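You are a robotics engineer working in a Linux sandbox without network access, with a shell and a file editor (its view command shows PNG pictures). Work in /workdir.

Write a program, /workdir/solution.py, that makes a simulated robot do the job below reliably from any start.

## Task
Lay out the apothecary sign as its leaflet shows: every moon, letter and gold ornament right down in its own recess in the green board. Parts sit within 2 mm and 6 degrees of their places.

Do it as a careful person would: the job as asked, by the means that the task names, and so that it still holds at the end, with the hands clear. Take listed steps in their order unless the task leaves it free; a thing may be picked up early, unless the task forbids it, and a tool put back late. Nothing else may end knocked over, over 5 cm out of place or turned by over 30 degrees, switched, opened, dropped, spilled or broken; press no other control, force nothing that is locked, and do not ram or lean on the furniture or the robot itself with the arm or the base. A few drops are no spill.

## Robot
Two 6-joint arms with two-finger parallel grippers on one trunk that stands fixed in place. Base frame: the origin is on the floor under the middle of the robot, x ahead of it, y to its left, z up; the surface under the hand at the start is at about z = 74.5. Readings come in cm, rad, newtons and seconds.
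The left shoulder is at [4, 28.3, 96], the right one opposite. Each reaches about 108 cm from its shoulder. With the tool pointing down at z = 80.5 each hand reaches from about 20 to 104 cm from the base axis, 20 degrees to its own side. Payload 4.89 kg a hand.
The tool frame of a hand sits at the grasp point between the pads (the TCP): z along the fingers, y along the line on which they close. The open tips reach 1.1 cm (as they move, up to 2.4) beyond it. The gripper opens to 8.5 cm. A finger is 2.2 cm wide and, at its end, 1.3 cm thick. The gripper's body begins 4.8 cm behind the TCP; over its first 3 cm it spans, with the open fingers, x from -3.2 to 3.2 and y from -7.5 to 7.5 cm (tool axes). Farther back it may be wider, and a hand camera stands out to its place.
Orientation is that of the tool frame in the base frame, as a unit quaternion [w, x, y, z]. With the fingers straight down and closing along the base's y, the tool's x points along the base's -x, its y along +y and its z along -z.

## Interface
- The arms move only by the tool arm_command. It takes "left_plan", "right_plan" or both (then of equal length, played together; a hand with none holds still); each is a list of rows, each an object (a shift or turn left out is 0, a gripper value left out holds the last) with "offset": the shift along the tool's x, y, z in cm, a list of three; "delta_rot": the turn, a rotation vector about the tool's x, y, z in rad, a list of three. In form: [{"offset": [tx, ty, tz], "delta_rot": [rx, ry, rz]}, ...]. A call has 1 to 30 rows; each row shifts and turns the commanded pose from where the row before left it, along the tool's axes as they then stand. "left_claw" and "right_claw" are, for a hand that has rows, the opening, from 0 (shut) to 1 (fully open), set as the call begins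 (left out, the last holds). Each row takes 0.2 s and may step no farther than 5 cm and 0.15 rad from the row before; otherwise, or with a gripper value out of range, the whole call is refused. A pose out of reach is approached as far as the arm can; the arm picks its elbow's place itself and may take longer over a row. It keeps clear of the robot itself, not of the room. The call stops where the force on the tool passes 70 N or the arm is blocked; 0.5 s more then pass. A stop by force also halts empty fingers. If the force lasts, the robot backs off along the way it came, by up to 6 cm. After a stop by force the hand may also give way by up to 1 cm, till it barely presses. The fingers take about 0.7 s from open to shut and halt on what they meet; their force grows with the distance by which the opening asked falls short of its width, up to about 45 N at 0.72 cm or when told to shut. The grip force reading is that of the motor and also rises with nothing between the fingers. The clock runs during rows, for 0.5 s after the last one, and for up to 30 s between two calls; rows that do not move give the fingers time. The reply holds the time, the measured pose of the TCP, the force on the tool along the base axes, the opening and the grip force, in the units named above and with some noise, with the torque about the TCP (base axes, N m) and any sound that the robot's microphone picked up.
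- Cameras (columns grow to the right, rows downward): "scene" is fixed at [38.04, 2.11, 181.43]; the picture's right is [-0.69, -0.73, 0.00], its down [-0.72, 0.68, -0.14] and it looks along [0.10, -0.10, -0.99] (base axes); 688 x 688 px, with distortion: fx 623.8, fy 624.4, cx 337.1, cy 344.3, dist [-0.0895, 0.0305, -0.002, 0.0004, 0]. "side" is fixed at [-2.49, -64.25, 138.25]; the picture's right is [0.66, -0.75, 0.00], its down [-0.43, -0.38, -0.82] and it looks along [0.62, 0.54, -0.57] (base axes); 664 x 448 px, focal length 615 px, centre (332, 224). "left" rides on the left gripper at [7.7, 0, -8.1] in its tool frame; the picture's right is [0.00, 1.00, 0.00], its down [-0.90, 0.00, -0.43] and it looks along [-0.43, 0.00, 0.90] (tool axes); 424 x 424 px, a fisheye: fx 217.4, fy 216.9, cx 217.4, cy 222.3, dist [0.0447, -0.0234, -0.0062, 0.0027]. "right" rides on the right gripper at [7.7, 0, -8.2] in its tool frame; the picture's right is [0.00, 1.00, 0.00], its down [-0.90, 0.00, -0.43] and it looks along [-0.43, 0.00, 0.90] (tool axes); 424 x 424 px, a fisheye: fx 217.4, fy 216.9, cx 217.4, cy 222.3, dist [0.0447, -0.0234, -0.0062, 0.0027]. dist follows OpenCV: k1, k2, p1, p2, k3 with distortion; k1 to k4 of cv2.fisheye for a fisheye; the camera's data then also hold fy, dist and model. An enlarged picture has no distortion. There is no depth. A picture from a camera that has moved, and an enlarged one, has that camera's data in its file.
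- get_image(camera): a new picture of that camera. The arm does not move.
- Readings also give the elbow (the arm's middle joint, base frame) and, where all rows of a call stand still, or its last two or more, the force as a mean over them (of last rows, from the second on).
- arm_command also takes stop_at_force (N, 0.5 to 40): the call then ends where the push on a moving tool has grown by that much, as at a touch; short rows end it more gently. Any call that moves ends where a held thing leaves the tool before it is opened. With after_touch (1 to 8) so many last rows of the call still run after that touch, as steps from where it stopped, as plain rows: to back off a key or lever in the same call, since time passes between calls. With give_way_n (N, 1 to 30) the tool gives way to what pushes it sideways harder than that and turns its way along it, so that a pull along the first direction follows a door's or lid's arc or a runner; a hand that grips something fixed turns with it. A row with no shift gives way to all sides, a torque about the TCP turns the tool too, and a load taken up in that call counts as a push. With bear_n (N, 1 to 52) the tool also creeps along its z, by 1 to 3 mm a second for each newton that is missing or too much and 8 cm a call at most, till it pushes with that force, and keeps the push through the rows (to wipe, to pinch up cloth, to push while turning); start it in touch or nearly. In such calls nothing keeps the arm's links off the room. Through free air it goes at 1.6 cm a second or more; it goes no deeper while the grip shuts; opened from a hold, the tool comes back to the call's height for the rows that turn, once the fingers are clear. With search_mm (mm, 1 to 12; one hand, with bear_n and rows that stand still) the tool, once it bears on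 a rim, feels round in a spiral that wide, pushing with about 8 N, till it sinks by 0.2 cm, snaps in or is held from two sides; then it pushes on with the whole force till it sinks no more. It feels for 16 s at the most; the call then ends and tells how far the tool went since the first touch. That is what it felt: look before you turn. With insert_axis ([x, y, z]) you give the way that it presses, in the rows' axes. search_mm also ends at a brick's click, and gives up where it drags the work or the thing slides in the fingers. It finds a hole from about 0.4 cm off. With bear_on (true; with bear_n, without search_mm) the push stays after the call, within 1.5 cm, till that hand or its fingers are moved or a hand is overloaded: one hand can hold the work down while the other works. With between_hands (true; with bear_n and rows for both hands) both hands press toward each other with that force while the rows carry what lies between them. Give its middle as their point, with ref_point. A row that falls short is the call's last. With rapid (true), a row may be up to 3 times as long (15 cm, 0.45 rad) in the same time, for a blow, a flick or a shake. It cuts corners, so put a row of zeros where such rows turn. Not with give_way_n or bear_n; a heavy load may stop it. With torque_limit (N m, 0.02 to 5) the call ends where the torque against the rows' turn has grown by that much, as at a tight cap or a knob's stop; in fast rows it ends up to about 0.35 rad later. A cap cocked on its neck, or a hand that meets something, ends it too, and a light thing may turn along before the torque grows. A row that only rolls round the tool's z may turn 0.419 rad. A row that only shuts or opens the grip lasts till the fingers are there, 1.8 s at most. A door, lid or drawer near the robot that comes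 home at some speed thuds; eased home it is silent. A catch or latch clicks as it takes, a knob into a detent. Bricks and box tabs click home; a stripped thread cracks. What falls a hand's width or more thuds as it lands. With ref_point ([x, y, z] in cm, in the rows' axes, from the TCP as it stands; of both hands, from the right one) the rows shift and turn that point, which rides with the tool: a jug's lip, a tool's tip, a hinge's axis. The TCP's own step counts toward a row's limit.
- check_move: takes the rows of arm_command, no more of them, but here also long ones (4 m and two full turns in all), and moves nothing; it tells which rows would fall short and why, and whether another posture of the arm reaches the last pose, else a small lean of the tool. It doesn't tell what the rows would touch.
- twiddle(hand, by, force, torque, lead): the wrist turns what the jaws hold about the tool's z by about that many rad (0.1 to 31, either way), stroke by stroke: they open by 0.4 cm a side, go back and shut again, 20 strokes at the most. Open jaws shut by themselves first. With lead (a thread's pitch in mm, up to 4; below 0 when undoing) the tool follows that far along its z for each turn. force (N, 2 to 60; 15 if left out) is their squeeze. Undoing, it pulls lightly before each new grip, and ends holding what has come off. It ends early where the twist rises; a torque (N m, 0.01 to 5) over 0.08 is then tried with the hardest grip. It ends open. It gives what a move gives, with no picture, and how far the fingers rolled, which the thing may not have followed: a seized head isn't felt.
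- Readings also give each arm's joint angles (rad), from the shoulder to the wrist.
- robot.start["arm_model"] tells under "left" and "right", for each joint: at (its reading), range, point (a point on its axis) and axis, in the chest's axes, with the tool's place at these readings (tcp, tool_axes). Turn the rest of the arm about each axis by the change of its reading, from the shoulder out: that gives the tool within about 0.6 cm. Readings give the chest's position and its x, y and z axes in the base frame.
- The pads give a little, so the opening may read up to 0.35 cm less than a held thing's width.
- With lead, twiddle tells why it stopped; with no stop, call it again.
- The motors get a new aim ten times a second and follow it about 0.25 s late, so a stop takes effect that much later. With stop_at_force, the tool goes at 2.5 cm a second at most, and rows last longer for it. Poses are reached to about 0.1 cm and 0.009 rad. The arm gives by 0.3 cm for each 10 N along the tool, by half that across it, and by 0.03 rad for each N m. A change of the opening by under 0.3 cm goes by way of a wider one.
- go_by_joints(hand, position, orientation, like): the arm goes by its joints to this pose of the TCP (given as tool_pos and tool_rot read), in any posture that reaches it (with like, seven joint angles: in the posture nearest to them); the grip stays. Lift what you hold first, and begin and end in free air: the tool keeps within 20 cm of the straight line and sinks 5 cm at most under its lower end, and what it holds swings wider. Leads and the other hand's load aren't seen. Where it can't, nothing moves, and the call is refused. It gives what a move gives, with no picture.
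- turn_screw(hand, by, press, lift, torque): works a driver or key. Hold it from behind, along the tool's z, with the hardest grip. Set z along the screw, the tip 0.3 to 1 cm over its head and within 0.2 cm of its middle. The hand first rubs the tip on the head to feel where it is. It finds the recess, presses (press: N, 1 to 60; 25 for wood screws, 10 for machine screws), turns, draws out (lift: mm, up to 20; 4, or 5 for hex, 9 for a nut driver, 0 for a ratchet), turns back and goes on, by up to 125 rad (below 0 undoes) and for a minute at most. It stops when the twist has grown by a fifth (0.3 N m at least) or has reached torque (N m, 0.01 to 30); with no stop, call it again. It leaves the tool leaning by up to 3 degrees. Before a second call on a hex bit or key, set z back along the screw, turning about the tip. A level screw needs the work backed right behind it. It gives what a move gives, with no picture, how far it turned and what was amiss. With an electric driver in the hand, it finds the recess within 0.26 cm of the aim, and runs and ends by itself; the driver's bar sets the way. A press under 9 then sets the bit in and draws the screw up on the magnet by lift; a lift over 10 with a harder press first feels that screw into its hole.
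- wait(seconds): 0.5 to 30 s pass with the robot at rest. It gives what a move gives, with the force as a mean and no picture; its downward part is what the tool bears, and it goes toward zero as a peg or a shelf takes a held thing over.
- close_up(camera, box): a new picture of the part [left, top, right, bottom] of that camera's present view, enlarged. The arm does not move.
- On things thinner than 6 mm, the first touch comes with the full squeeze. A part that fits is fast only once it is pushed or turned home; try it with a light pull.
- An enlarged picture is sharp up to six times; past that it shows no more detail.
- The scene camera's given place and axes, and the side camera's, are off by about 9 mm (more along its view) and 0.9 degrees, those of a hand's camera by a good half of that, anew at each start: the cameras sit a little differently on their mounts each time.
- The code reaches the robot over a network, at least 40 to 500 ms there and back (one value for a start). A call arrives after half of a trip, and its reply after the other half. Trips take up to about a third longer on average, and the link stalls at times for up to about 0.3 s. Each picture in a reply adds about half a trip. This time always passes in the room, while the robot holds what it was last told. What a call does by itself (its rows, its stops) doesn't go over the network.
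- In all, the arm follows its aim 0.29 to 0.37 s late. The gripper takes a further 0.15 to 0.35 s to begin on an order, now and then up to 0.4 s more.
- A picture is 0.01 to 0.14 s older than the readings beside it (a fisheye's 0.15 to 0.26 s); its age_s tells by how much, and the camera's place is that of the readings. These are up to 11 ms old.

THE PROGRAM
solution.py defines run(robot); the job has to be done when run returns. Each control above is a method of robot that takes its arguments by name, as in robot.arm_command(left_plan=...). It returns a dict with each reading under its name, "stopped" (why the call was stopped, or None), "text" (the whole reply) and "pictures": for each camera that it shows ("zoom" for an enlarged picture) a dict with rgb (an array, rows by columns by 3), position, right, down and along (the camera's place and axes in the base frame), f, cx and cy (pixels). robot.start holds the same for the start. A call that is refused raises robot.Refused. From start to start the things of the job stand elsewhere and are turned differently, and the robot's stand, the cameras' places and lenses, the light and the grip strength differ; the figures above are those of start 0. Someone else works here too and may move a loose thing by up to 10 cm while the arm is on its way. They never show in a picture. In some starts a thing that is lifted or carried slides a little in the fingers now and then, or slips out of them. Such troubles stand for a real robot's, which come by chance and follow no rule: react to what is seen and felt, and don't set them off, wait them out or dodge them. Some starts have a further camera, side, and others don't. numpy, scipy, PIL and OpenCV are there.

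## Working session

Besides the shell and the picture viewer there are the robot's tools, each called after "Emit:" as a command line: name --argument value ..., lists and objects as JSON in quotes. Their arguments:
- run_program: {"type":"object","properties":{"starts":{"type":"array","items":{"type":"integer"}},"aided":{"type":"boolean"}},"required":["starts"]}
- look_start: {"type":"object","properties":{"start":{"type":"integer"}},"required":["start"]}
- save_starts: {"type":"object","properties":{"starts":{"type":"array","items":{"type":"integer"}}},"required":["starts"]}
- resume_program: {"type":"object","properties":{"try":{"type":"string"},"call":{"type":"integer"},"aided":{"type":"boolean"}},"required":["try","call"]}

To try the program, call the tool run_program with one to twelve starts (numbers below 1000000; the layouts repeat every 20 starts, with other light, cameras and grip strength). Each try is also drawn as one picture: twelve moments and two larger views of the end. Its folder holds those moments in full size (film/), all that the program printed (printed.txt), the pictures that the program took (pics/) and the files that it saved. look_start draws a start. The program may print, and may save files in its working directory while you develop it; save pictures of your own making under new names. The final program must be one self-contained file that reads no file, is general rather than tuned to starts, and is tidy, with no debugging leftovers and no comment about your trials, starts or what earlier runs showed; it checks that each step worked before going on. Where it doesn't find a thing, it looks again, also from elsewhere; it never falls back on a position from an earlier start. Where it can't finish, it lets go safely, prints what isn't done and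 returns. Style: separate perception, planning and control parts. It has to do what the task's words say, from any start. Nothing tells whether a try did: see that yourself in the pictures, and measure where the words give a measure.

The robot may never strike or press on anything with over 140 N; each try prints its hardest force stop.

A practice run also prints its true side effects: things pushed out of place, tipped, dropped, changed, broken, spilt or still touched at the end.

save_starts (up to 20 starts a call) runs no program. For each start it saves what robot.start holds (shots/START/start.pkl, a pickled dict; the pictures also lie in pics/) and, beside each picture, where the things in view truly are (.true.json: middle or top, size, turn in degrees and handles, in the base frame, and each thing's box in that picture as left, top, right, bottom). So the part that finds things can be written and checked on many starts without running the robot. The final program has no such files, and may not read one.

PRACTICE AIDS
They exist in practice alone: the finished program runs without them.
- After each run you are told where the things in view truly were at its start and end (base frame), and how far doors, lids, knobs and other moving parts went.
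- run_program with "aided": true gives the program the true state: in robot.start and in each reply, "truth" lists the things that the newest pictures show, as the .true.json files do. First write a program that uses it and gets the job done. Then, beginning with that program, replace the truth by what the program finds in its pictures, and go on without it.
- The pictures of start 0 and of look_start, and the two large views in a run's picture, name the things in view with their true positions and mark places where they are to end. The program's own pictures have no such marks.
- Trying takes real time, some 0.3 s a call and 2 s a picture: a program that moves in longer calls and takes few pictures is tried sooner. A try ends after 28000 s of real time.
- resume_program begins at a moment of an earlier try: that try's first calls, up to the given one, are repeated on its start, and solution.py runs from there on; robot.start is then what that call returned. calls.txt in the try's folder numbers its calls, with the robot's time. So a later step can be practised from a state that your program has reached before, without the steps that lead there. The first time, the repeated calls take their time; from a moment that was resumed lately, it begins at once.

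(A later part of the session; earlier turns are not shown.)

```bash
cd /workdir && cat src/20_see.py
```

```text
# ======================================================================================
# Perception
# ======================================================================================

LEVEL, UPRIGHT, FREE = [0, 1, 5], [0, 1, 2, 5], [0, 1, 2, 3, 4, 5]  # freedoms of a fit
RED, GREEN, BLUE = range(3)
SEARCH_CELL = 0.18  # the grain at which pictures are searched for parts
SQUARE_ENOUGH = 0.42  # the least squareness at which a face is of use


def blur(image, sigma):
    return cv2.GaussianBlur(image, (0, 0), sigma)


def camera_pose(picture):
    axes = np.array([picture["right"], picture["down"], picture["along"]], float).T
    return rigid(picture["position"], Rotation.from_matrix(axes).as_rotvec())


def to_pixels(lens, points):
    """Where points, given in a camera's own frame, appear in its picture."""
    depth = np.maximum(points[..., 2], 1e-3)
    x, y = points[..., 0] / depth, points[..., 1] / depth
    r2 = x * x + y * y
    if lens.get("model") == "fisheye":
        r = np.sqrt(r2) + 1e-9
        angle = np.arctan(r)
        gain = angle / r * np.polyval([*lens["dist"][::-1], 1], angle ** 2)
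        x, y = x * gain, y * gain
    elif lens.get("model") == "radial":
        k1, k2, p1, p2, k3 = lens["dist"]
        gain = np.polyval([k3, k2, k1, 1], np.minimum(r2, 1))
        x, y = (x * gain + 2 * p1 * x * y + p2 * (r2 + 2 * x * x),
                y * gain + p1 * (r2 + 2 * y * y) + 2 * p2 * x * y)
    return np.stack([lens["cx"] + lens["f"] * x, lens["cy"] + lens.get("fy", lens["f"]) * y], -1)


class View:
    """A picture and its camera. The error is the camera's true pose in its reported one."""

    def __init__(self, picture, error=np.eye(4)):
        self.lens = picture
        self.reported = camera_pose(picture)
        self.pose = self.reported @ error
        self.rgb = blur(np.asarray(picture["rgb"], np.float32), 0.6)
        self.usable = np.pad(np.ones(np.array(self.rgb.shape[:2]) - 4, np.uint8), 2)

    @property
    def eye(self):
        return self.pose[:3, 3]

    def eye_in(self, pose):
        return carry(inverse(pose), self.eye)

    def squareness(self, pose):
        """How squarely the pose's x-y plane is seen, from either side: 0 edge on, 1 head on."""
        eye = self.eye_in(pose)
        return abs(eye[2]) / np.linalg.norm(eye)

    def pixel_size(self, point):
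        return float(np.linalg.norm(point - self.eye)) / self.lens["f"]

    def project(self, points):
        pixels = to_pixels(self.lens, carry(inverse(self.pose), points))
        return np.clip(pixels, -1e4, 1e4).astype(np.float32)

    def ignore(self, points):
        """Leave out what is hidden by the body that these points span."""
        cv2.fillConvexPoly(self.usable, cv2.convexHull(self.project(points).astype(np.int32)), 0)

    def sample(self, grid):
        """The colours at a grid of points, and which of the points are seen."""
        pixels = self.project(grid)
        colours = cv2.remap(self.rgb, pixels, None, cv2.INTER_LINEAR, None, cv2.BORDER_REPLICATE)
        return colours, cv2.remap(self.usable, pixels, None, cv2.INTER_NEAREST) > 0

    def flatten(self, pose, half, cell):
        """The same on a square in the pose's x-y plane: columns along x and rows along y."""
        count = 2 * round(half / cell) + 1
        fine = int(np.clip(round(cell / self.pixel_size(pose[:3, 3]) / 1.5), 1, 4))
        marks = (np.arange(count * fine) - (count * fine - 1) / 2) * cell / fine
        colours, seen = self.sample(carry(pose, np.stack(np.meshgrid(marks, marks), -1)))
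        return (cv2.resize(colours, (count, count), interpolation=cv2.INTER_AREA),
                seen.reshape(count, fine, count, fine).all((1, 3)))


def excess(colours, first, second):
    """By what share one colour channel passes another; shade hardly changes that."""
    a, b = colours[..., first], colours[..., second]
    return (a - b) / (a + b + 12)


def ramp(values, low, high):
    return np.clip((values - low) / (high - low), 0, 1)


# ---- Exact poses, by laying a model's edges on those of a picture ---------------------
# A model gives its edges as seen from an eye, and the tones that change across them, in
# units of the least change that counts. A single tone has to fall in the normal's direction.


def near_face(shape, eye):
    """The frame of a part in which the face that this eye sees is on top."""
    return np.eye(4) if eye[2] > shape.height / 2 else shape.mirror


class PartEdges:
    """The edges of a part's nearer face and of its foot."""

    def __init__(self, shape):
        self.shape = shape
        self.points, self.normals = trace_loops([shape.outline] + shape.holes, 0.06)
        self.outer = distance_to(shape.outline, self.points) > -1e-6

    def seen_from(self, eye):
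        shape, points, normals, height = self.shape, self.points, self.normals, self.shape.height
        face = near_face(shape, eye)
        eye = carry(face, eye)
        slope = (eye[:2] - points) / max(eye[2], 1)
        facing = (slope * normals).sum(1)
        foot = self.outer & (facing > 0.15) & (shape.gold or not shape.foot)
        rays = points[foot, None] + slope[foot, None] * np.linspace(0.1, height, 6)[:, None]
        foot[foot] = (distance_to(shape.outline, rays) > 0).all(1)
        rings = [(at_height(points[foot], shape.foot), normals[foot])]
        if shape.gold:  # at a slant the relief hides the far edge; a low wall blurs the near one
            clear = (facing > -0.55) & ~(foot & (shape.foot > 0))
            rings.append((at_height(points[clear], height - BEVEL), normals[clear]))
        else:
            rings.append((at_height(points, height - BEVEL), normals))
            rings.append((at_height(points - BEVEL * normals, height), normals))
        points, normals = (np.concatenate(ring) for ring in zip(*rings))
        return carry(face, points), normals, None

    def tones(self, colours, _):
        if self.shape.gold:
            return excess(colours, RED, GREEN) / 0.008
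        return colours / (0.03 * colours.mean((1, 2), keepdims=True) + 0.9)


class PaleEdges:
    """The borders of the surfaces of a plain part that face up. These are pale however it
    lies, while the steep ones of a moon mirror the ground."""

    def __init__(self, shape, pose):
        self.height, self.up = shape.height, pose[2, :3]
        self.rim, outward = trace_loops([shape.outline], 0.06)
        self.outward = at_height(outward, 0)

    def seen_from(self, eye):
        rim, outward, axis = self.rim, self.outward, np.array([0, 0, 1])
        facing = ((eye - at_height(rim, 0)) * outward).sum(1) / np.linalg.norm(eye)
        wall = (facing > 0.1) & (outward @ self.up > 0.35)
        edges = []  # points, the edge's direction and the way out of the pale surface
        for z, side in ((0.03, -1), (self.height - 0.03, 1)):
            face = side * self.up[2] > 0.35 and side * (eye[2] - z) > 0.1 * np.linalg.norm(eye)
            use = wall != face
            edges.append(np.broadcast_arrays(at_height(rim[use], z), np.cross(outward[use], axis),
                                             outward[use] if face else side * axis))
        ends = (facing * np.roll(facing, 1) < 0) & (outward @ self.up > -0.2)
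        edges += [np.broadcast_arrays(at_height(rim[ends], z), axis, outward[ends])
                  for z in np.arange(0.15, self.height - 0.1, 0.06)]
        points, along, away = (np.concatenate(column) for column in zip(*edges))
        across = np.cross(along, points - eye)
        across *= (np.sign((across * away).sum(1)) / np.linalg.norm(across, axis=1))[:, None]
        return points, across, None

    @staticmethod
    def tones(colours, _):
        return colours[..., BLUE] / (0.03 * colours.mean((1, 2))[:, None] + 0.9)


class BoardEdges:
    """The printed word and the borders of the wooden floors of empty recesses. The outline,
    which shadows blur, is for rough work."""
    WOOD, WHITE, DARK = np.array([[1 / 2, -1 / 2, 0], [1 / 15] * 3, [-1 / 8] * 3])

    def __init__(self, empty, outline=False):
        loops = [seat.shape.outline + [seat.x, seat.y] for seat in empty]
        self.rims = trace_loops(loops, 0.15) if loops else (np.zeros((0, 2)),) * 2
        self.print = trace(PRINT[:, 0], PRINT[:, 1], 0.1)
        self.outline = trace_loops([BOARD_OUTLINE], 0.25) if outline else (np.zeros((0, 2)),) * 2

    def seen_from(self, eye):
        rims, normals = self.rims
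        wall_shows = ((eye[:2] - rims) * normals).sum(1) < 0
        far = ((eye[:2] - self.outline[0]) * self.outline[1]).sum(1) < 0
        groups = [
            (np.c_[rims + PLAY * normals, np.where(wall_shows, -RECESS_DEPTH, -BEVEL)], normals),
            (at_height(self.print[0], 0), self.print[1]),
            (at_height(self.outline[0][far], -BEVEL), self.outline[1][far])]
        colour = np.repeat([self.WOOD, self.WHITE, self.DARK], [len(g[0]) for g in groups], 0)
        return (*(np.concatenate(column) for column in zip(*groups)), colour)

    @staticmethod
    def tones(colours, colour):
        return (colours * colour[:, None]).sum(-1)


@dataclass
class Fit:
    pose: np.ndarray
    quality: float  # how well the picture's edges lie on the model's, 0 to 1
    points: np.ndarray  # the model's edge points in view, in its own frame


def edge_profiles(view, pose, model, offsets):
    """How strong the picture's edges are across the model's, and how a motion moves those."""
    eye = view.eye_in(pose)
    points, normals, kind = model.seen_from(eye)
    if not len(points):
        return points, np.zeros((0, len(offsets))), np.zeros((0, 6))
    across = carry(np.eye(4), normals)
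    colours, seen = view.sample(carry(pose, points[:, None] + offsets[:, None] * across[:, None]))
    pixels = (offsets[1] - offsets[0]) / view.pixel_size(carry(pose, points.mean(0)))
    steps = gaussian_filter1d(model.tones(colours, kind), max(0.7, 0.5 / pixels), axis=1, order=1)
    steps = np.linalg.norm(steps, axis=-1) if steps.ndim == 3 else np.maximum(-steps, 0)
    response = steps / (steps.max(1, keepdims=True) + min(pixels, 1))
    rays = points - eye
    across[:, 2] -= (across * rays).sum(1) / rays[:, 2]
    lever = np.c_[across, np.cross(points, across)]
    seen = seen.all(1)
    return points[seen], response[seen], lever[seen]


def align(views, pose, model, freedoms, reach):
    """Move a model, from about this pose, till its edges lie on those in the pictures."""
    finest = max(4 * views[0].pixel_size(pose[:3, 3]), 0.12)
    for reach in [r for r in (reach, reach / 2, reach / 4) if r > 1.3 * finest] + [finest] * 2:
        offsets = np.linspace(-reach, reach, 33)
        profiles = [edge_profiles(view, pose, model, offsets) for view in views]
        points, response, lever = (np.concatenate(column) for column in zip(*profiles))
        if len(points) < 30:
            return Fit(pose, 0.0, points)
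        lever, motion = lever[:, freedoms], np.zeros(6)
        for spread in np.geomspace(reach / 2, reach / 5, 12):
            misses = offsets - (lever @ motion[freedoms])[:, None]
            pull = response ** 3 * np.exp(-0.5 * (misses / spread) ** 2)
            stiffness = lever.T @ (lever * pull.sum(1)[:, None]) + 1e-2 * np.eye(len(freedoms))
            motion[freedoms] += np.linalg.solve(stiffness, lever.T @ (pull * misses).sum(1))
        pose = pose @ rigid(motion[:3], motion[3:])
    return Fit(pose, float(response[:, 15:18].max(1).mean()), points)


def calibrate(views, board, empty):
    """A hand camera's mounting error and the board's pose, from views of the board at several
    turns and tilts of the hand; also by how much the worst view disagrees with them."""
    model = BoardEdges(empty)
    values = np.r_[np.zeros(6), board[:3, 3], yaw_of(board)]

    def misses(values, view, points, pixels):
        camera = view.reported @ rigid(values[:3], values[3:6])
        expected = to_pixels(view.lens, carry(inverse(camera) @ level(*values[6:]), points))
        return (expected - pixels).ravel() * view.pixel_size(board[:3, 3])

    for reach in (1.0, 0.6, 0.3):
        sightings = []
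        for view in views:
            view.pose = view.reported @ rigid(values[:3], values[3:6])
            fit = align([view], level(*values[6:]), model, FREE, reach)
            if fit.quality > 0.45:
                points = fit.points[::5]
                sightings.append((view, points, view.project(carry(fit.pose, points))))
        if len(sightings) < 3:
            break
        values = least_squares(lambda v: np.concatenate([misses(v, *s) for s in sightings]),
                               values, loss="soft_l1", f_scale=0.03, x_scale="jac").x
    spreads = [np.sqrt(np.mean(misses(values, *sighting) ** 2)) for sighting in sightings]
    worst = max(spreads) if len(sightings) == len(views) else np.inf
    return rigid(values[:3], values[3:6]), level(*values[6:]), worst
```

```bash
cd /workdir && sed -n 150,309p src/10_kit.py | cut -c1-130
```

```text
@dataclass(eq=False)
class Shape:
    name: str
    outline: np.ndarray
    holes: list = field(default_factory=list)
    period: float = 2 * np.pi  # the least turn after which it looks the same; 0 if round
    gold: bool = False
    axis: tuple = (1, 0, 0)  # about which it can be turned over and look the same, if any
    foot: float = 0  # the height from which its walls can be seen

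    @cached_property
    def sunk(self):
        """The same as it shows in its recess."""
        return replace(self, foot=0.7 * RECESS_DEPTH)

    @property
    def height(self):
        """The height of the upright walls."""
        return 1.2 if self.gold else 1.3

    @property
    def top(self):
        """The height with any relief."""
        return 1.43 if self.gold else 1.3

    @cached_property
    def body(self):
        """Points that span it: its outline on the underside, then on top."""
        return np.concatenate([at_height(self.outline, z) for z in (0, self.top)])

    @cached_property
    def centre(self):
        """Its centre of mass."""
        moments = cv2.moments(np.float32(self.outline))
        return np.array([moments["m10"] / moments["m00"], moments["m01"] / moments["m00"],
                         self.height / 2])

    @cached_property
    def tipping(self):
        """The tilt under which it falls flat, whichever way it rolls as it falls."""
        return np.arctan2(-distance_to(hull_of(self.outline), self.centre[:2]), self.height / 2)

    @cached_property
    def radius(self):
        return float(np.linalg.norm(self.outline, axis=1).max())

    @property
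    def perimeter(self):
        return sum(cv2.arcLength(np.float32(loop), True) for loop in [self.outline] + self.holes)

    @property
    def mirror(self):
        """The reflection that exchanges its two faces."""
        return rigid((0, 0, self.height)) @ np.diag([1, 1, -1, 1])

    def face_up(self, pose):
        """A pose of it, told with the higher face as the top if either will do."""
        if pose[2, 2] > 0 or self.axis is None:
            return pose
        return pose @ rigid((0, 0, self.height), np.pi * np.array(self.axis))


FULL = Shape("full moon", moon_outline(1), period=0)
GIBBOUS = Shape("gibbous moon", moon_outline(0.5))
HALF = Shape("half moon", moon_outline(0))
THICK = Shape("thick crescent", moon_outline(-0.25))
CRESCENT = Shape("crescent", moon_outline(-0.455))
THIN = Shape("thin crescent", moon_outline(-0.64))
A = Shape("letter A", points_of("""
    -149,-152 -114,-165 -84,-165 -55,-86 55,-86 84,-165 114,-165 149,-152 31,165 -31,165"""),
          [points_of("0,56 28,-18 -28,-18")], axis=(0, 1, 0))
E = Shape("letter E", points_of("""
    -125,-165 125,-165 125,-99 -59,-99 -59,-33 88,-33 88,33 -59,33 -59,99 125,99 125,165
    -125,165"""))
F = Shape("letter F", points_of("""
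    -125,-165 -59,-165 -59,-33 88,-33 88,33 -59,33 -59,99 125,99 125,165 -125,165"""),
          axis=None)
I = Shape("letter I", points_of("""
    -85,-165 85,-165 85,-99 33,-99 33,99 85,99 85,165 -85,165 -85,99 -33,99 -33,-99 -85,-99"""),
          period=np.pi)
R = Shape("letter R", points_of("""
    -130,-165 -64,-165 -64,-43 -33,-43 72,-165 99,-165 130,-138 130,-131 44,-32 80,-6 102,24
    110,60 102,98 79,129 49,149 8,165 -130,165"""),
          [points_of("-64,99 -2,98 32,84 43,62 32,38 -2,24 -64,23")], axis=None)
S = Shape("letter S", points_of("""
    -77,130 -112,88 -102,40 -52,-13 29,-47 67,-73 54,-86 24,-102 -21,-92 -103,-57 -129,-118
    -33,-160 9,-166 54,-152 95,-126 129,-89 122,-42 73,7 -13,43 -40,69 -15,86 9,94 99,62
    125,121 41,162 -2,166"""), axis=None)
CREST = Shape("gold crest", points_of("""
    -386,-133 -377,-190 -359,-208 350,-250 368,-242 379,-228 386,-208 385,-166 355,-95 183,115
    74,219 39,243 5,250 -40,241 -176,142 -334,-34 -369,-88"""), gold=True, axis=None)
LEFT_SCROLL = Shape("left gold scroll", points_of("""
    293,197 247,237 212,248 -79,221 -116,195 -175,131 -276,-77 -293,-134 -309,-207 -294,-231
    -254,-248 -219,-245 -138,-212 42,-111 259,42 293,76 306,105 309,129 307,163"""),
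                    gold=True, axis=None)
RIGHT_SCROLL = Shape("right gold scroll", points_of("""
    -284,207 -309,160 -310,119 -300,87 -273,53 -240,28 -25,-123 141,-213 224,-246 248,-248
    283,-237 305,-222 310,-197 308,-176 231,25 171,139 116,207 75,230 -208,248 -252,233"""),
                     gold=True, axis=None)


@dataclass(eq=False)
class Seat:
    """A recess: the shape that it takes and where that lies on the board."""
    shape: Shape
    x: float
    y: float

    @property
    def pose(self):
        return level(self.x, self.y, -RECESS_DEPTH, 0)


# The leaflet's steps. Within a step, parts that need room at their sides come first.
STEPS = [
    [Seat(HALF, -2.98, -5.93), Seat(GIBBOUS, -8.18, -6.19), Seat(FULL, -12.98, -6.72)],
    [Seat(THIN, 12.58, -6.77), Seat(CRESCENT, 7.44, -6.22), Seat(THICK, 2.24, -5.95)],
    [Seat(S, 9.86, -0.5), Seat(A, -6.48, -0.5), Seat(E, 5.92, -0.5), Seat(I, 3.13, -0.5),
     Seat(R, 0.26, -0.5), Seat(E, -3.09, -0.5), Seat(F, -9.7, -0.5), Seat(A, 0, 4.3)],
    [Seat(CREST, 0, 9.61), Seat(LEFT_SCROLL, -9.81, 5.47), Seat(RIGHT_SCROLL, 9.82, 5.47)],
]
SEATS = [seat for step in STEPS for seat in step]
SHAPES = list(dict.fromkeys(seat.shape for seat in SEATS))

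_HALF_BOARD = points_of("""
    1800,-1404 1800,-4 1720,120 1580,160 1528,381 1403,600 1257,674 1101,862 880,958 618,960
    507,997 403,1159 204,1257""")
BOARD_OUTLINE = np.concatenate([_HALF_BOARD, [[0, 13.96]], _HALF_BOARD[::-1] * [-1, 1]])
BEADING = [points_of("1610,-1330 1750,-1330 1750,-50 1610,-50") * [side, 1] for side in (1, -1)]
BEADING_HEIGHT = 0.25

# The printed word: its field, and its straight edges (two points each, white on their left).
PRINT_FIELD = points_of("-1400,-1280 1400,-1280 1400,-1020 -1400,-1020")
PRINT = points_of("""
    -1301,-1031 -1385,-1251 -1326,-1164 -1292,-1074 -1328,-1197 -1248,-1197 -1279,-1083
    -1250,-1163 -1152,-1251 -1235,-1031 -1232,-1283 -1137,-1283 -1085,-1059 -1085,-1250
    -1005,-1021 -1105,-1021 -1106,-1283 -991,-1284 -1024,-1144 -1023,-1058 -468,-1053
    -468,-1244 -496,-1282 -375,-1282 -320,-1020 -551,-1021 -404,-1244 -405,-1058 -263,-1053
    -263,-1168 -188,-1020 -283,-1020 -274,-1283 -179,-1282 -116,-1282 -11,-1282 -17,-1020
    -107,-1020 -30,-1245 -30,-1060 47,-1058 47,-1248 225,-1019 35,-1020 34,-1282 239,-1282
    210,-1258 125,-1260 677,-1029 593,-1248 653,-1161 685,-1076 697,-1077 727,-1157 828,-1248
    744,-1028 755,-1280 840,-1280 894,-1051 894,-1246 872,-1280 978,-1280 991,-1018 886,-1018
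    958,-1134 958,-1054 998,-1182 1055,-1270 1112,-1250 1059,-1177 1260,-1020 1150,-1018
    1175,-1054 1242,-1171 1290,-1132 1246,-1054 1217,-1282 1332,-1282 1349,-1052 1304,-1136
    1315,-1169 1377,-1055""").reshape(-1, 2, 2)

# The leaflet is a card that leans back. Its frame is on the table under the middle of its
# lower edge, with y to the back. Its print is given coarsely, from dark (#) to white (.).
LEAFLET_FACE = rigid((0, 0, 0.6), (np.radians(60), 0, 0))
LEAFLET_WIDTH, LEAFLET_HEIGHT = 42.0, 29.7
LEAFLET_PRINT = """
    ....+..+.++.................  .+++++.++++.................  ......++.+.+.++.+.+.++......
    .....+++......+......+......  ............+++++++.........  .........+++++++++++....+...
    ..+##+..+++++++++++++.++++..  .######.+++++++++++++++++#+.  .######.+++++++++++++++++++.
    .....++.+++++++++++++....++.  ..................+++.......  +++++++..........+++++++++..
    ............+.........+.....  .........+####+.....+###+...  ..+++...+#######...#######..
    ..++++..#########.########+.  .++++++.########+.#########.  .++++++.+++#####+.#########.
    ..................#########.  ..................+++++++++.""".split()
```

```bash
cd /workdir && cat src/30_find.py
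```

```text
# ---- Finding things without a first guess ---------------------------------------------


def sweep(picture, stencil_at, yaws):
    """Slide a stencil over a picture at each yaw; gives each place's best score and yaw."""
    stencils, count = [stencil_at(yaw) for yaw in yaws], len(picture)
    size = fft.next_fast_len(count + max(map(len, stencils)) // 2, True)

    def spectrum(square):
        channels = np.moveaxis(np.atleast_3d(square), 2, 0).astype(np.float32, order="C")
        return fft.fft(fft.rfft(channels, size, axis=2), size, axis=1)

    whole = spectrum(picture)
    best, best_yaw = np.full((count, count), -np.inf, np.float32), np.zeros((count, count))
    for yaw, stencil in zip(yaws, stencils):
        scores = fft.irfft2((whole * spectrum(stencil[::-1, ::-1])).sum(0), (size, size))
        margin = len(stencil) // 2
        scores = scores[margin:margin + count, margin:margin + count]
        best_yaw[scores > best] = yaw
        np.maximum(best, scores, out=best)
    return best, best_yaw


def pose_in(frame, cell, scores, yaws, index):
    """The pose that a cell of a sweep stands for."""
    row, column = (np.array(index) - len(scores) // 2) * cell
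    return frame @ level(column, row, 0, yaws[tuple(index)])


def paint(polygons, yaw, half, cell):
    """How much of each cell of a square the turned polygons cover."""
    count = 2 * round(half / cell) + 1
    canvas = np.zeros((4 * count,) * 2, np.uint8)
    turned = [carry(level(0, 0, 0, yaw), p)[:, :2] * 4 / cell + 2 * count - 0.5 for p in polygons]
    cv2.fillPoly(canvas, [np.round(p * 16).astype(np.int32) for p in turned], 255, shift=4)
    return cv2.resize(canvas, (count, count), interpolation=cv2.INTER_AREA) / np.float32(255)


def find_board(view, around, half, empty):
    """The board, anywhere in a square about a pose on the level of its top; None if unseen."""
    cell = 0.4
    frame = level(*around[:3, 3], 0)

    def relief(shades, seen):
        seen = seen.astype(np.float32)
        mean = blur(shades * seen, 6) / (blur(seen, 6) + 1e-3)
        return blur(np.clip(shades - mean, -0.5, 0.5) * seen, 1)

    def stencil_at(yaw):
        light = [seat.shape.outline + [seat.x, seat.y] for seat in SEATS] + [PRINT_FIELD]
        shades = 0.7 * (paint(light, yaw, 27, cell) - paint([BOARD_OUTLINE], yaw, 27, cell))
        return relief(shades, np.ones_like(shades))

    colours, seen = view.flatten(frame, half, cell)
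    picture = relief(np.log(colours.mean(-1) + 10), seen)
    scores, yaws = sweep(picture, stencil_at, np.radians(np.arange(0, 360, 4)))
    guess = pose_in(frame, cell, scores, yaws, np.unravel_index(scores.argmax(), scores.shape))
    fit = align([view], guess, BoardEdges(empty, outline=True), UPRIGHT, 1.2)
    return fit.pose if fit.quality > 0.42 else None


def part_cues(colours, seen, gold):
    """For each cell: its edge (as a doubled angle), the edge's strength, and a wrong colour."""
    red, yellow = excess(colours, RED, GREEN), excess(colours, GREEN, BLUE)
    if gold:
        tones = np.dstack([red / 0.008, yellow / 0.05])
        wrong = 1 - cv2.dilate(ramp(red, 0.02, 0.06) * ramp(yellow, 0.2, 0.35), np.ones((3, 3)))
    else:
        tones = np.log(colours + 20) / 0.035
        wrong = np.maximum(ramp(np.hypot(red, yellow), 0.1, 0.2), ramp(-colours.mean(-1), -80, -50))
    down, across = np.gradient(tones, axis=(0, 1))
    doubled = ((across + 1j * down) ** 2).sum(-1)
    energy = (across ** 2 + down ** 2).sum(-1)
    edge = doubled / (energy + 1) * seen
    return np.dstack([edge.real, edge.imag, np.abs(edge) * (not gold), wrong]).astype(np.float32)


@lru_cache(2000)
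def part_stencil(shape, yaw, cell):
    """Weights for those cues: edges along the outline, and a plain face of the right colour."""
    loops = [shape.outline] + shape.holes
    face = paint(loops, yaw, shape.radius + 2 * cell, cell)
    down, across = np.gradient(blur(face, 0.6))
    edge = (across + 1j * down) ** 2
    core = cv2.distanceTransform(np.uint8(face > 0.5), cv2.DIST_L2, 5) > 2.5 + BEVEL / cell
    edge /= np.abs(edge).sum()
    return np.dstack([edge.real, edge.imag, -0.5 * core / max(core.sum(), 10),
                      -0.5 * face / face.sum()]).astype(np.float32)


@dataclass(eq=False)
class Part:
    shape: Shape
    pose: np.ndarray
    likeness: float = 1.0  # how much of its outline the picture bears out, up to 1
    view: View = None  # in which it was seen

    def adopt(self, seen):
        self.pose, self.likeness, self.view = seen.pose, seen.likeness, seen.view

    @property
    def merit(self):
        """Ranks rival readings of a spot: a longer outline borne out as well is the better."""
        return (self.likeness - 0.35) * self.shape.perimeter ** 0.5

    def outline(self, step=0.25):
        return carry(self.pose, trace_loops([self.shape.outline], step)[0])

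    def brim(self):
        return self.outline() + [0, 0, self.shape.top - BEVEL]

    def body(self):
        return carry(self.pose, self.shape.body)

    def holds(self, point):
        """Whether a point lies within the space that the part takes."""
        point = carry(inverse(self.pose), point)
        return (abs(point[2] - self.shape.height / 2) < 0.8
                and distance_to(hull_of(self.shape.outline), point[:2]) < -0.1)

    def overlaps(self, other):
        if apart(self.pose, other.pose) > self.shape.radius + other.shape.radius:
            return False
        points = carry(inverse(other.pose), self.outline())[:, :2]
        return (apart(self.pose, other.pose) < 1
                or distance_to(other.shape.outline, points).min() < -0.12)


def face_of(view, shape, pose):
    """The plane of the face that a part shows to a view."""
    return pose @ near_face(shape, view.eye_in(pose)) @ rigid((0, 0, shape.height - BEVEL))


def silhouette(shape, eye):
    """The shape as it shows from over its face: gold walls are of one colour with that."""
    if not shape.gold:
        return shape
    wall = shape.height - shape.foot
    foot = shape.outline + (eye[:2] - shape.outline) * wall / (eye[2] + wall)
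    return replace(shape, outline=hull_of(np.concatenate([shape.outline, foot])))


def face_cues(view, shape, face, half, cell):
    cues = part_cues(*view.flatten(face, half, cell), shape.gold)
    if face[2, 2] < 0.7 and not shape.gold:  # a steep face mirrors the colour of the table
        cues[..., 3] = 0
    return cues


def grain(view, shape, plane):
    """The fine pattern of light and shade within a part's outline on a plane."""
    colours, _ = view.flatten(plane, shape.radius, 0.06)
    shades = np.log(colours.mean(-1) + 10)
    shades = blur(shades, 1) - blur(shades, 4)
    return shades[paint([0.9 * shape.outline], 0, shape.radius, 0.06) > 0.5]


def likeness(view, shape, pose):
    cell = max(0.05, view.pixel_size(pose[:3, 3]))
    face = face_of(view, shape, pose)
    seen = silhouette(shape, view.eye_in(face))
    cues = face_cues(view, shape, face, seen.radius + 2 * cell, cell)
    score = float((cues * part_stencil(seen, 0, cell)).sum())
    if shape.gold:  # it has a relief on top and none underneath
        rough = ramp(np.median(np.abs(grain(view, shape, face))), 0.02, 0.05)
        score -= 0.5 * abs(float(rough) - bool(view.eye_in(pose)[2] > 0))
    return score


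def inspect(view, shape, guess, reach):
    """The part of this shape that fits the picture best, near a guess and on its level."""
    pose = align([view], guess, PartEdges(shape), LEVEL, reach).pose
    return Part(shape, pose, likeness(view, shape, pose), view)


def facing_views(views, pose):
    return [view for view in views if view.squareness(pose) > SQUARE_ENOUGH]


def joint_likeness(views, shape, pose):
    """The likeness in all views that see a face of the part; nil unless two of them do."""
    values = [likeness(view, shape, pose) for view in facing_views(views, pose)]
    return float(np.mean(values)) if len(values) > 1 else 0.0


def triangulate(views, shape, guess, reach):
    """The same with any height and tilt, from pictures that were taken from several sides."""
    facing = facing_views(views, guess) or views
    pose = align(facing, guess, PartEdges(shape), FREE, reach).pose
    return Part(shape, shape.face_up(pose), joint_likeness(views, shape, pose), facing[-1])


def track(part, view, guess):
    """The pose of a known part close to a guess: a plain one's by its edges, a gold one's by
    its relief. None if it is not there."""
    if not part.shape.gold:
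        return inspect(view, part.shape, guess, 0.4).pose

    def moved(values):
        return guess @ level(*values[:2], 0, values[2] / part.shape.radius)

    def pattern(view, pose):
        shades = grain(view, part.shape, pose @ rigid((0, 0, part.shape.top)))
        return shades / (np.linalg.norm(shades) + 1e-6)

    known = pattern(part.view, part.pose)
    options = {"initial_simplex": 0.06 * np.eye(4, 3), "xatol": 0.003, "fatol": 0.003}
    best = minimize(lambda values: -known @ pattern(view, moved(values)), np.zeros(3),
                    method="Nelder-Mead", options=options)
    return moved(best.x) if best.fun < -0.5 else None


def yaws_of(shape):
    return np.arange(0, shape.period or 0.1, 0.4 / shape.radius)


def find_parts(view, frame, half, shapes=SHAPES):
    """All that could be parts standing on the frame's level, in a square about it."""
    cell = SEARCH_CELL
    flat = view.flatten(frame @ rigid((0, 0, 1.2)), half + 4, cell)
    cues = {gold: blur(part_cues(*flat, gold), 0.6) for gold in (False, True)}
    sweeps = {shape: sweep(cues[shape.gold], lambda yaw: part_stencil(shape, yaw, cell),
                           yaws_of(shape)) for shape in shapes}
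    rival = maximum_filter(np.max([scores for scores, _ in sweeps.values()], 0), round(2 / cell))
    parts = []
    for shape, (scores, yaws) in sweeps.items():
        peaks = (scores == maximum_filter(scores, round(2 / cell))) & (scores > 0.3)
        for index in np.argwhere(peaks & (scores > 0.75 * rival)):
            guess = pose_in(frame, cell, scores, yaws, index)
            if np.abs((inverse(frame) @ guess)[:2, 3]).max() < half + 1:
                parts += [inspect(view, shape, pose, 0.6 if shape.gold else 0.3)
                          for pose in look_alikes(shape, guess)]
    return parts


def look_alikes(shape, pose):
    return [pose, pose @ level(0, 0, 0, np.pi)] if shape is S else [pose]


def postures(shape):
    """Tilts that cover all the ways in which a part may lie, most finely on its side."""
    for tilt in np.radians([0, 20, 40, 58, 75, 90] + [105, 122, 140, 160, 180] * (not shape.axis)):
        count = 36 if np.sin(tilt) > 0.99 else max(round(18 * np.sin(tilt)), 1)
        yield from (rigid(turn=turn) for turn in at_height(circle(tilt, count), 0))


def best_on_plane(view, shape, frame, half):
    """The score and the pose of the best match among those parallel to a frame and near it."""
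    cell, face = SEARCH_CELL, face_of(view, shape, frame)
    cues = face_cues(view, shape, face, half + shape.radius, cell)

    def stencil_at(yaw):
        return part_stencil(silhouette(shape, view.eye_in(face @ level(0, 0, 0, yaw))), yaw, cell)

    rim = round(shape.radius / cell)
    scores, yaws = (values[rim:-rim, rim:-rim] for values in
                    sweep(blur(cues, 0.6), stencil_at, yaws_of(shape)))
    index = np.unravel_index(scores.argmax(), scores.shape)
    return scores[index], pose_in(frame, cell, scores, yaws, index)


def find_tumbled(views, shape, spot):
    """Readings of a part that lies near a spot in any posture, from views all round it."""
    guesses = []
    for posture in postures(shape):
        frame = rigid(spot) @ posture @ rigid((0, 0, -shape.height / 2))
        view = max(views, key=lambda view: view.squareness(frame))
        guesses.append((*best_on_plane(view, shape, frame, 2.5), view))
    readings = []
    for _, guess, view in sorted(guesses, key=lambda guess: -guess[0])[:12]:
        ray = guess[:3, 3] - view.eye
        guess = max((rigid(share * ray) @ guess for share in np.linspace(-0.08, 0.08, 13)),
                    key=lambda pose: joint_likeness(views, shape, pose))
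        readings += [triangulate(views, shape, pose, 0.6) for pose in look_alikes(shape, guess)]
    return readings


def face_points(shape, step):
    cover = paint([shape.outline] + shape.holes, 0, shape.radius, step)
    return step * (np.argwhere(cover.T > 0.5) - len(cover) // 2)


@lru_cache(None)
def skin(shape, step=0.25):
    """Evenly spread points on a part's wall and faces, and their normals."""
    rim, outward = trace_loops([shape.outline], step)
    face = face_points(shape, step)
    layers = [(at_height(rim, z), at_height(outward, 0))
              for z in np.arange(step / 2, shape.height, step)]
    layers += [(at_height(face, z), at_height(0 * face, side))
               for z, side in ((0, -1), (shape.height, 1))]
    return tuple(np.concatenate(column) for column in zip(*layers))


class Pallor:
    """In what share of the views each point of the space about a spot is pale. The space that
    other parts take counts as dark."""
    CELL, HALF = 0.12, np.array([36, 36, 20])

    def __init__(self, views, spot, others):
        self.corner = spot - self.CELL * self.HALF
        grid = self.corner + self.CELL * np.moveaxis(np.indices(2 * self.HALF + 1), 0, -1)
        cues = [part_cues(*view.sample(grid.reshape(len(grid), -1, 3)), False) for view in views]
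        self.shares = 1 - np.mean([cue[..., 3] for cue in cues], 0).reshape(grid.shape[:3])
        for other in others:
            points = carry(inverse(other.pose), grid)
            near = (self.shares > 0.5) & (np.linalg.norm(points, axis=-1) < other.shape.radius + 2)
            self.shares[near] *= ((distance_to(other.shape.outline, points[near][:, :2]) > 0.1)
                                  | (points[near][:, 2] > other.shape.top + 0.3))
        self.pale = grid[(self.shares > 0.8) & (np.linalg.norm(grid - spot, axis=-1) < 2.5)]

    def best_place(self, shape, posture):
        """Shift and turn a part in this posture so that most of what faces up is in the pale;
        gives the score and the pose."""
        points, normals = skin(shape)
        weights = ramp(normals @ posture[2, :3], 0.45, 0.85)
        posture = rigid(-carry(posture, np.average(points, 0, weights))) @ posture
        points, weights = carry(posture, points[weights > 0]), weights[weights > 0]
        random = np.random.default_rng(0)
        trials = np.c_[random.choice(self.pale, 400), random.uniform(-np.pi, np.pi, 400)]
        for spread in (0.3, 0.2, 0.12, 0.07, 0.04):
            trials += random.normal(0, spread, trials.shape)
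            turns = Rotation.from_euler("z", trials[:, 3:]).as_matrix()
            cells = (turns @ points.T + (trials[:, :3] - self.corner)[..., None]) / self.CELL
            scores = (map_coordinates(self.shares, cells.swapaxes(0, 1), order=1) - 0.65) @ weights
            trials = np.repeat(trials[np.argsort(-scores)[:12]], 16, 0)
        return scores.max(), level(*trials[0]) @ posture


def find_pale(views, shape, spot, others):
    """Readings of a plain part near a spot by the surfaces that it turns up, also if it shows
    no face; from views all round it."""
    pallor, readings = Pallor(views, spot, others), []
    guesses = [pallor.best_place(shape, posture) for posture in postures(shape) if pallor.pale.size]
    for _, pose in sorted(guesses, key=lambda guess: -guess[0])[:30]:
        for reach in (0.5, 0.25):
            fit = align(views, pose, PaleEdges(shape, pose), FREE, reach)
            pose = fit.pose
        readings.append(Part(shape, shape.face_up(pose), 0.25 + 0.7 * fit.quality, views[-1]))
    return readings


def find_changes(view, before, frame, gold):
    """The spots on a level at which a fixed camera now shows something of a part's colour that
    it did not show before, outside what the view ignores."""
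    cell, half = 0.25, 55
    view.usable &= np.abs(np.log((view.rgb + 20) / (before.rgb + 20))).max(-1) > 0.15
    colours, seen = view.flatten(frame, half, cell)
    mask = np.uint8(seen & (part_cues(colours, seen, gold)[..., 3] < 0.5))
    mask = cv2.morphologyEx(mask, cv2.MORPH_OPEN, np.ones((3, 3)))
    _, _, sizes, middles = cv2.connectedComponentsWithStats(cv2.dilate(mask, np.ones((3, 3))))
    areas = sizes[:, cv2.CC_STAT_AREA] * cell ** 2
    return list(carry(frame, middles[(areas > 2) & (areas < 60)] * cell - half))


def sort_out(candidates, wanted, least=0.6):
    """The best readings that do not overlap, with no more of a shape than are wanted."""
    wanted, parts = list(wanted), []
    for part in sorted(candidates, key=lambda part: -part.merit):
        if part.likeness > least and part.shape in wanted and not any(map(part.overlaps, parts)):
            wanted.remove(part.shape)
            parts.append(part)
    return parts


def find_leaflet(view, table):
    """The leaflet's pose, found by its print, or None."""
    shades = np.array([["#+.".index(mark) for mark in row] for row in LEAFLET_PRINT], float)
    rows, columns = (np.indices(shades.shape) + 0.5).reshape(2, -1)
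    spots = carry(LEAFLET_FACE, np.c_[(columns / shades.shape[1] - 0.5) * LEAFLET_WIDTH,
                                      (1 - rows / shades.shape[0]) * LEAFLET_HEIGHT])
    shades = (shades.ravel() - shades.mean()) / shades.std()
    blurred = copy(view)
    blurred.rgb = blur(view.rgb, 0.6 / view.pixel_size(np.array([80, 0, table])))

    def best_of(xs, ys, yaws):
        places = np.stack(np.meshgrid(xs, ys, [table]), -1).reshape(-1, 3)
        found = []
        for yaw in yaws:
            colours, seen = blurred.sample(places[:, None] + carry(level(0, 0, 0, yaw), spots))
            light = colours.mean(-1) * seen
            light -= seen * (light.sum(1) / (seen.sum(1) + 1))[:, None]
            scores = (light * shades).mean(1) / (light.std(1) + 3)
            found.append((scores.max(), *places[scores.argmax(), :2], yaw))
        return max(found)

    _, x, y, yaw = best_of(np.arange(55, 110, 2), np.arange(-45, 46, 2), np.arange(-2.3, -0.8, 0.1))
    steps = np.linspace(-1, 1, 13)
    score, x, y, yaw = best_of(x + 2 * steps, y + 2 * steps, yaw + 0.1 * steps)
    return level(x, y, table, yaw) if score > 0.45 else None
```

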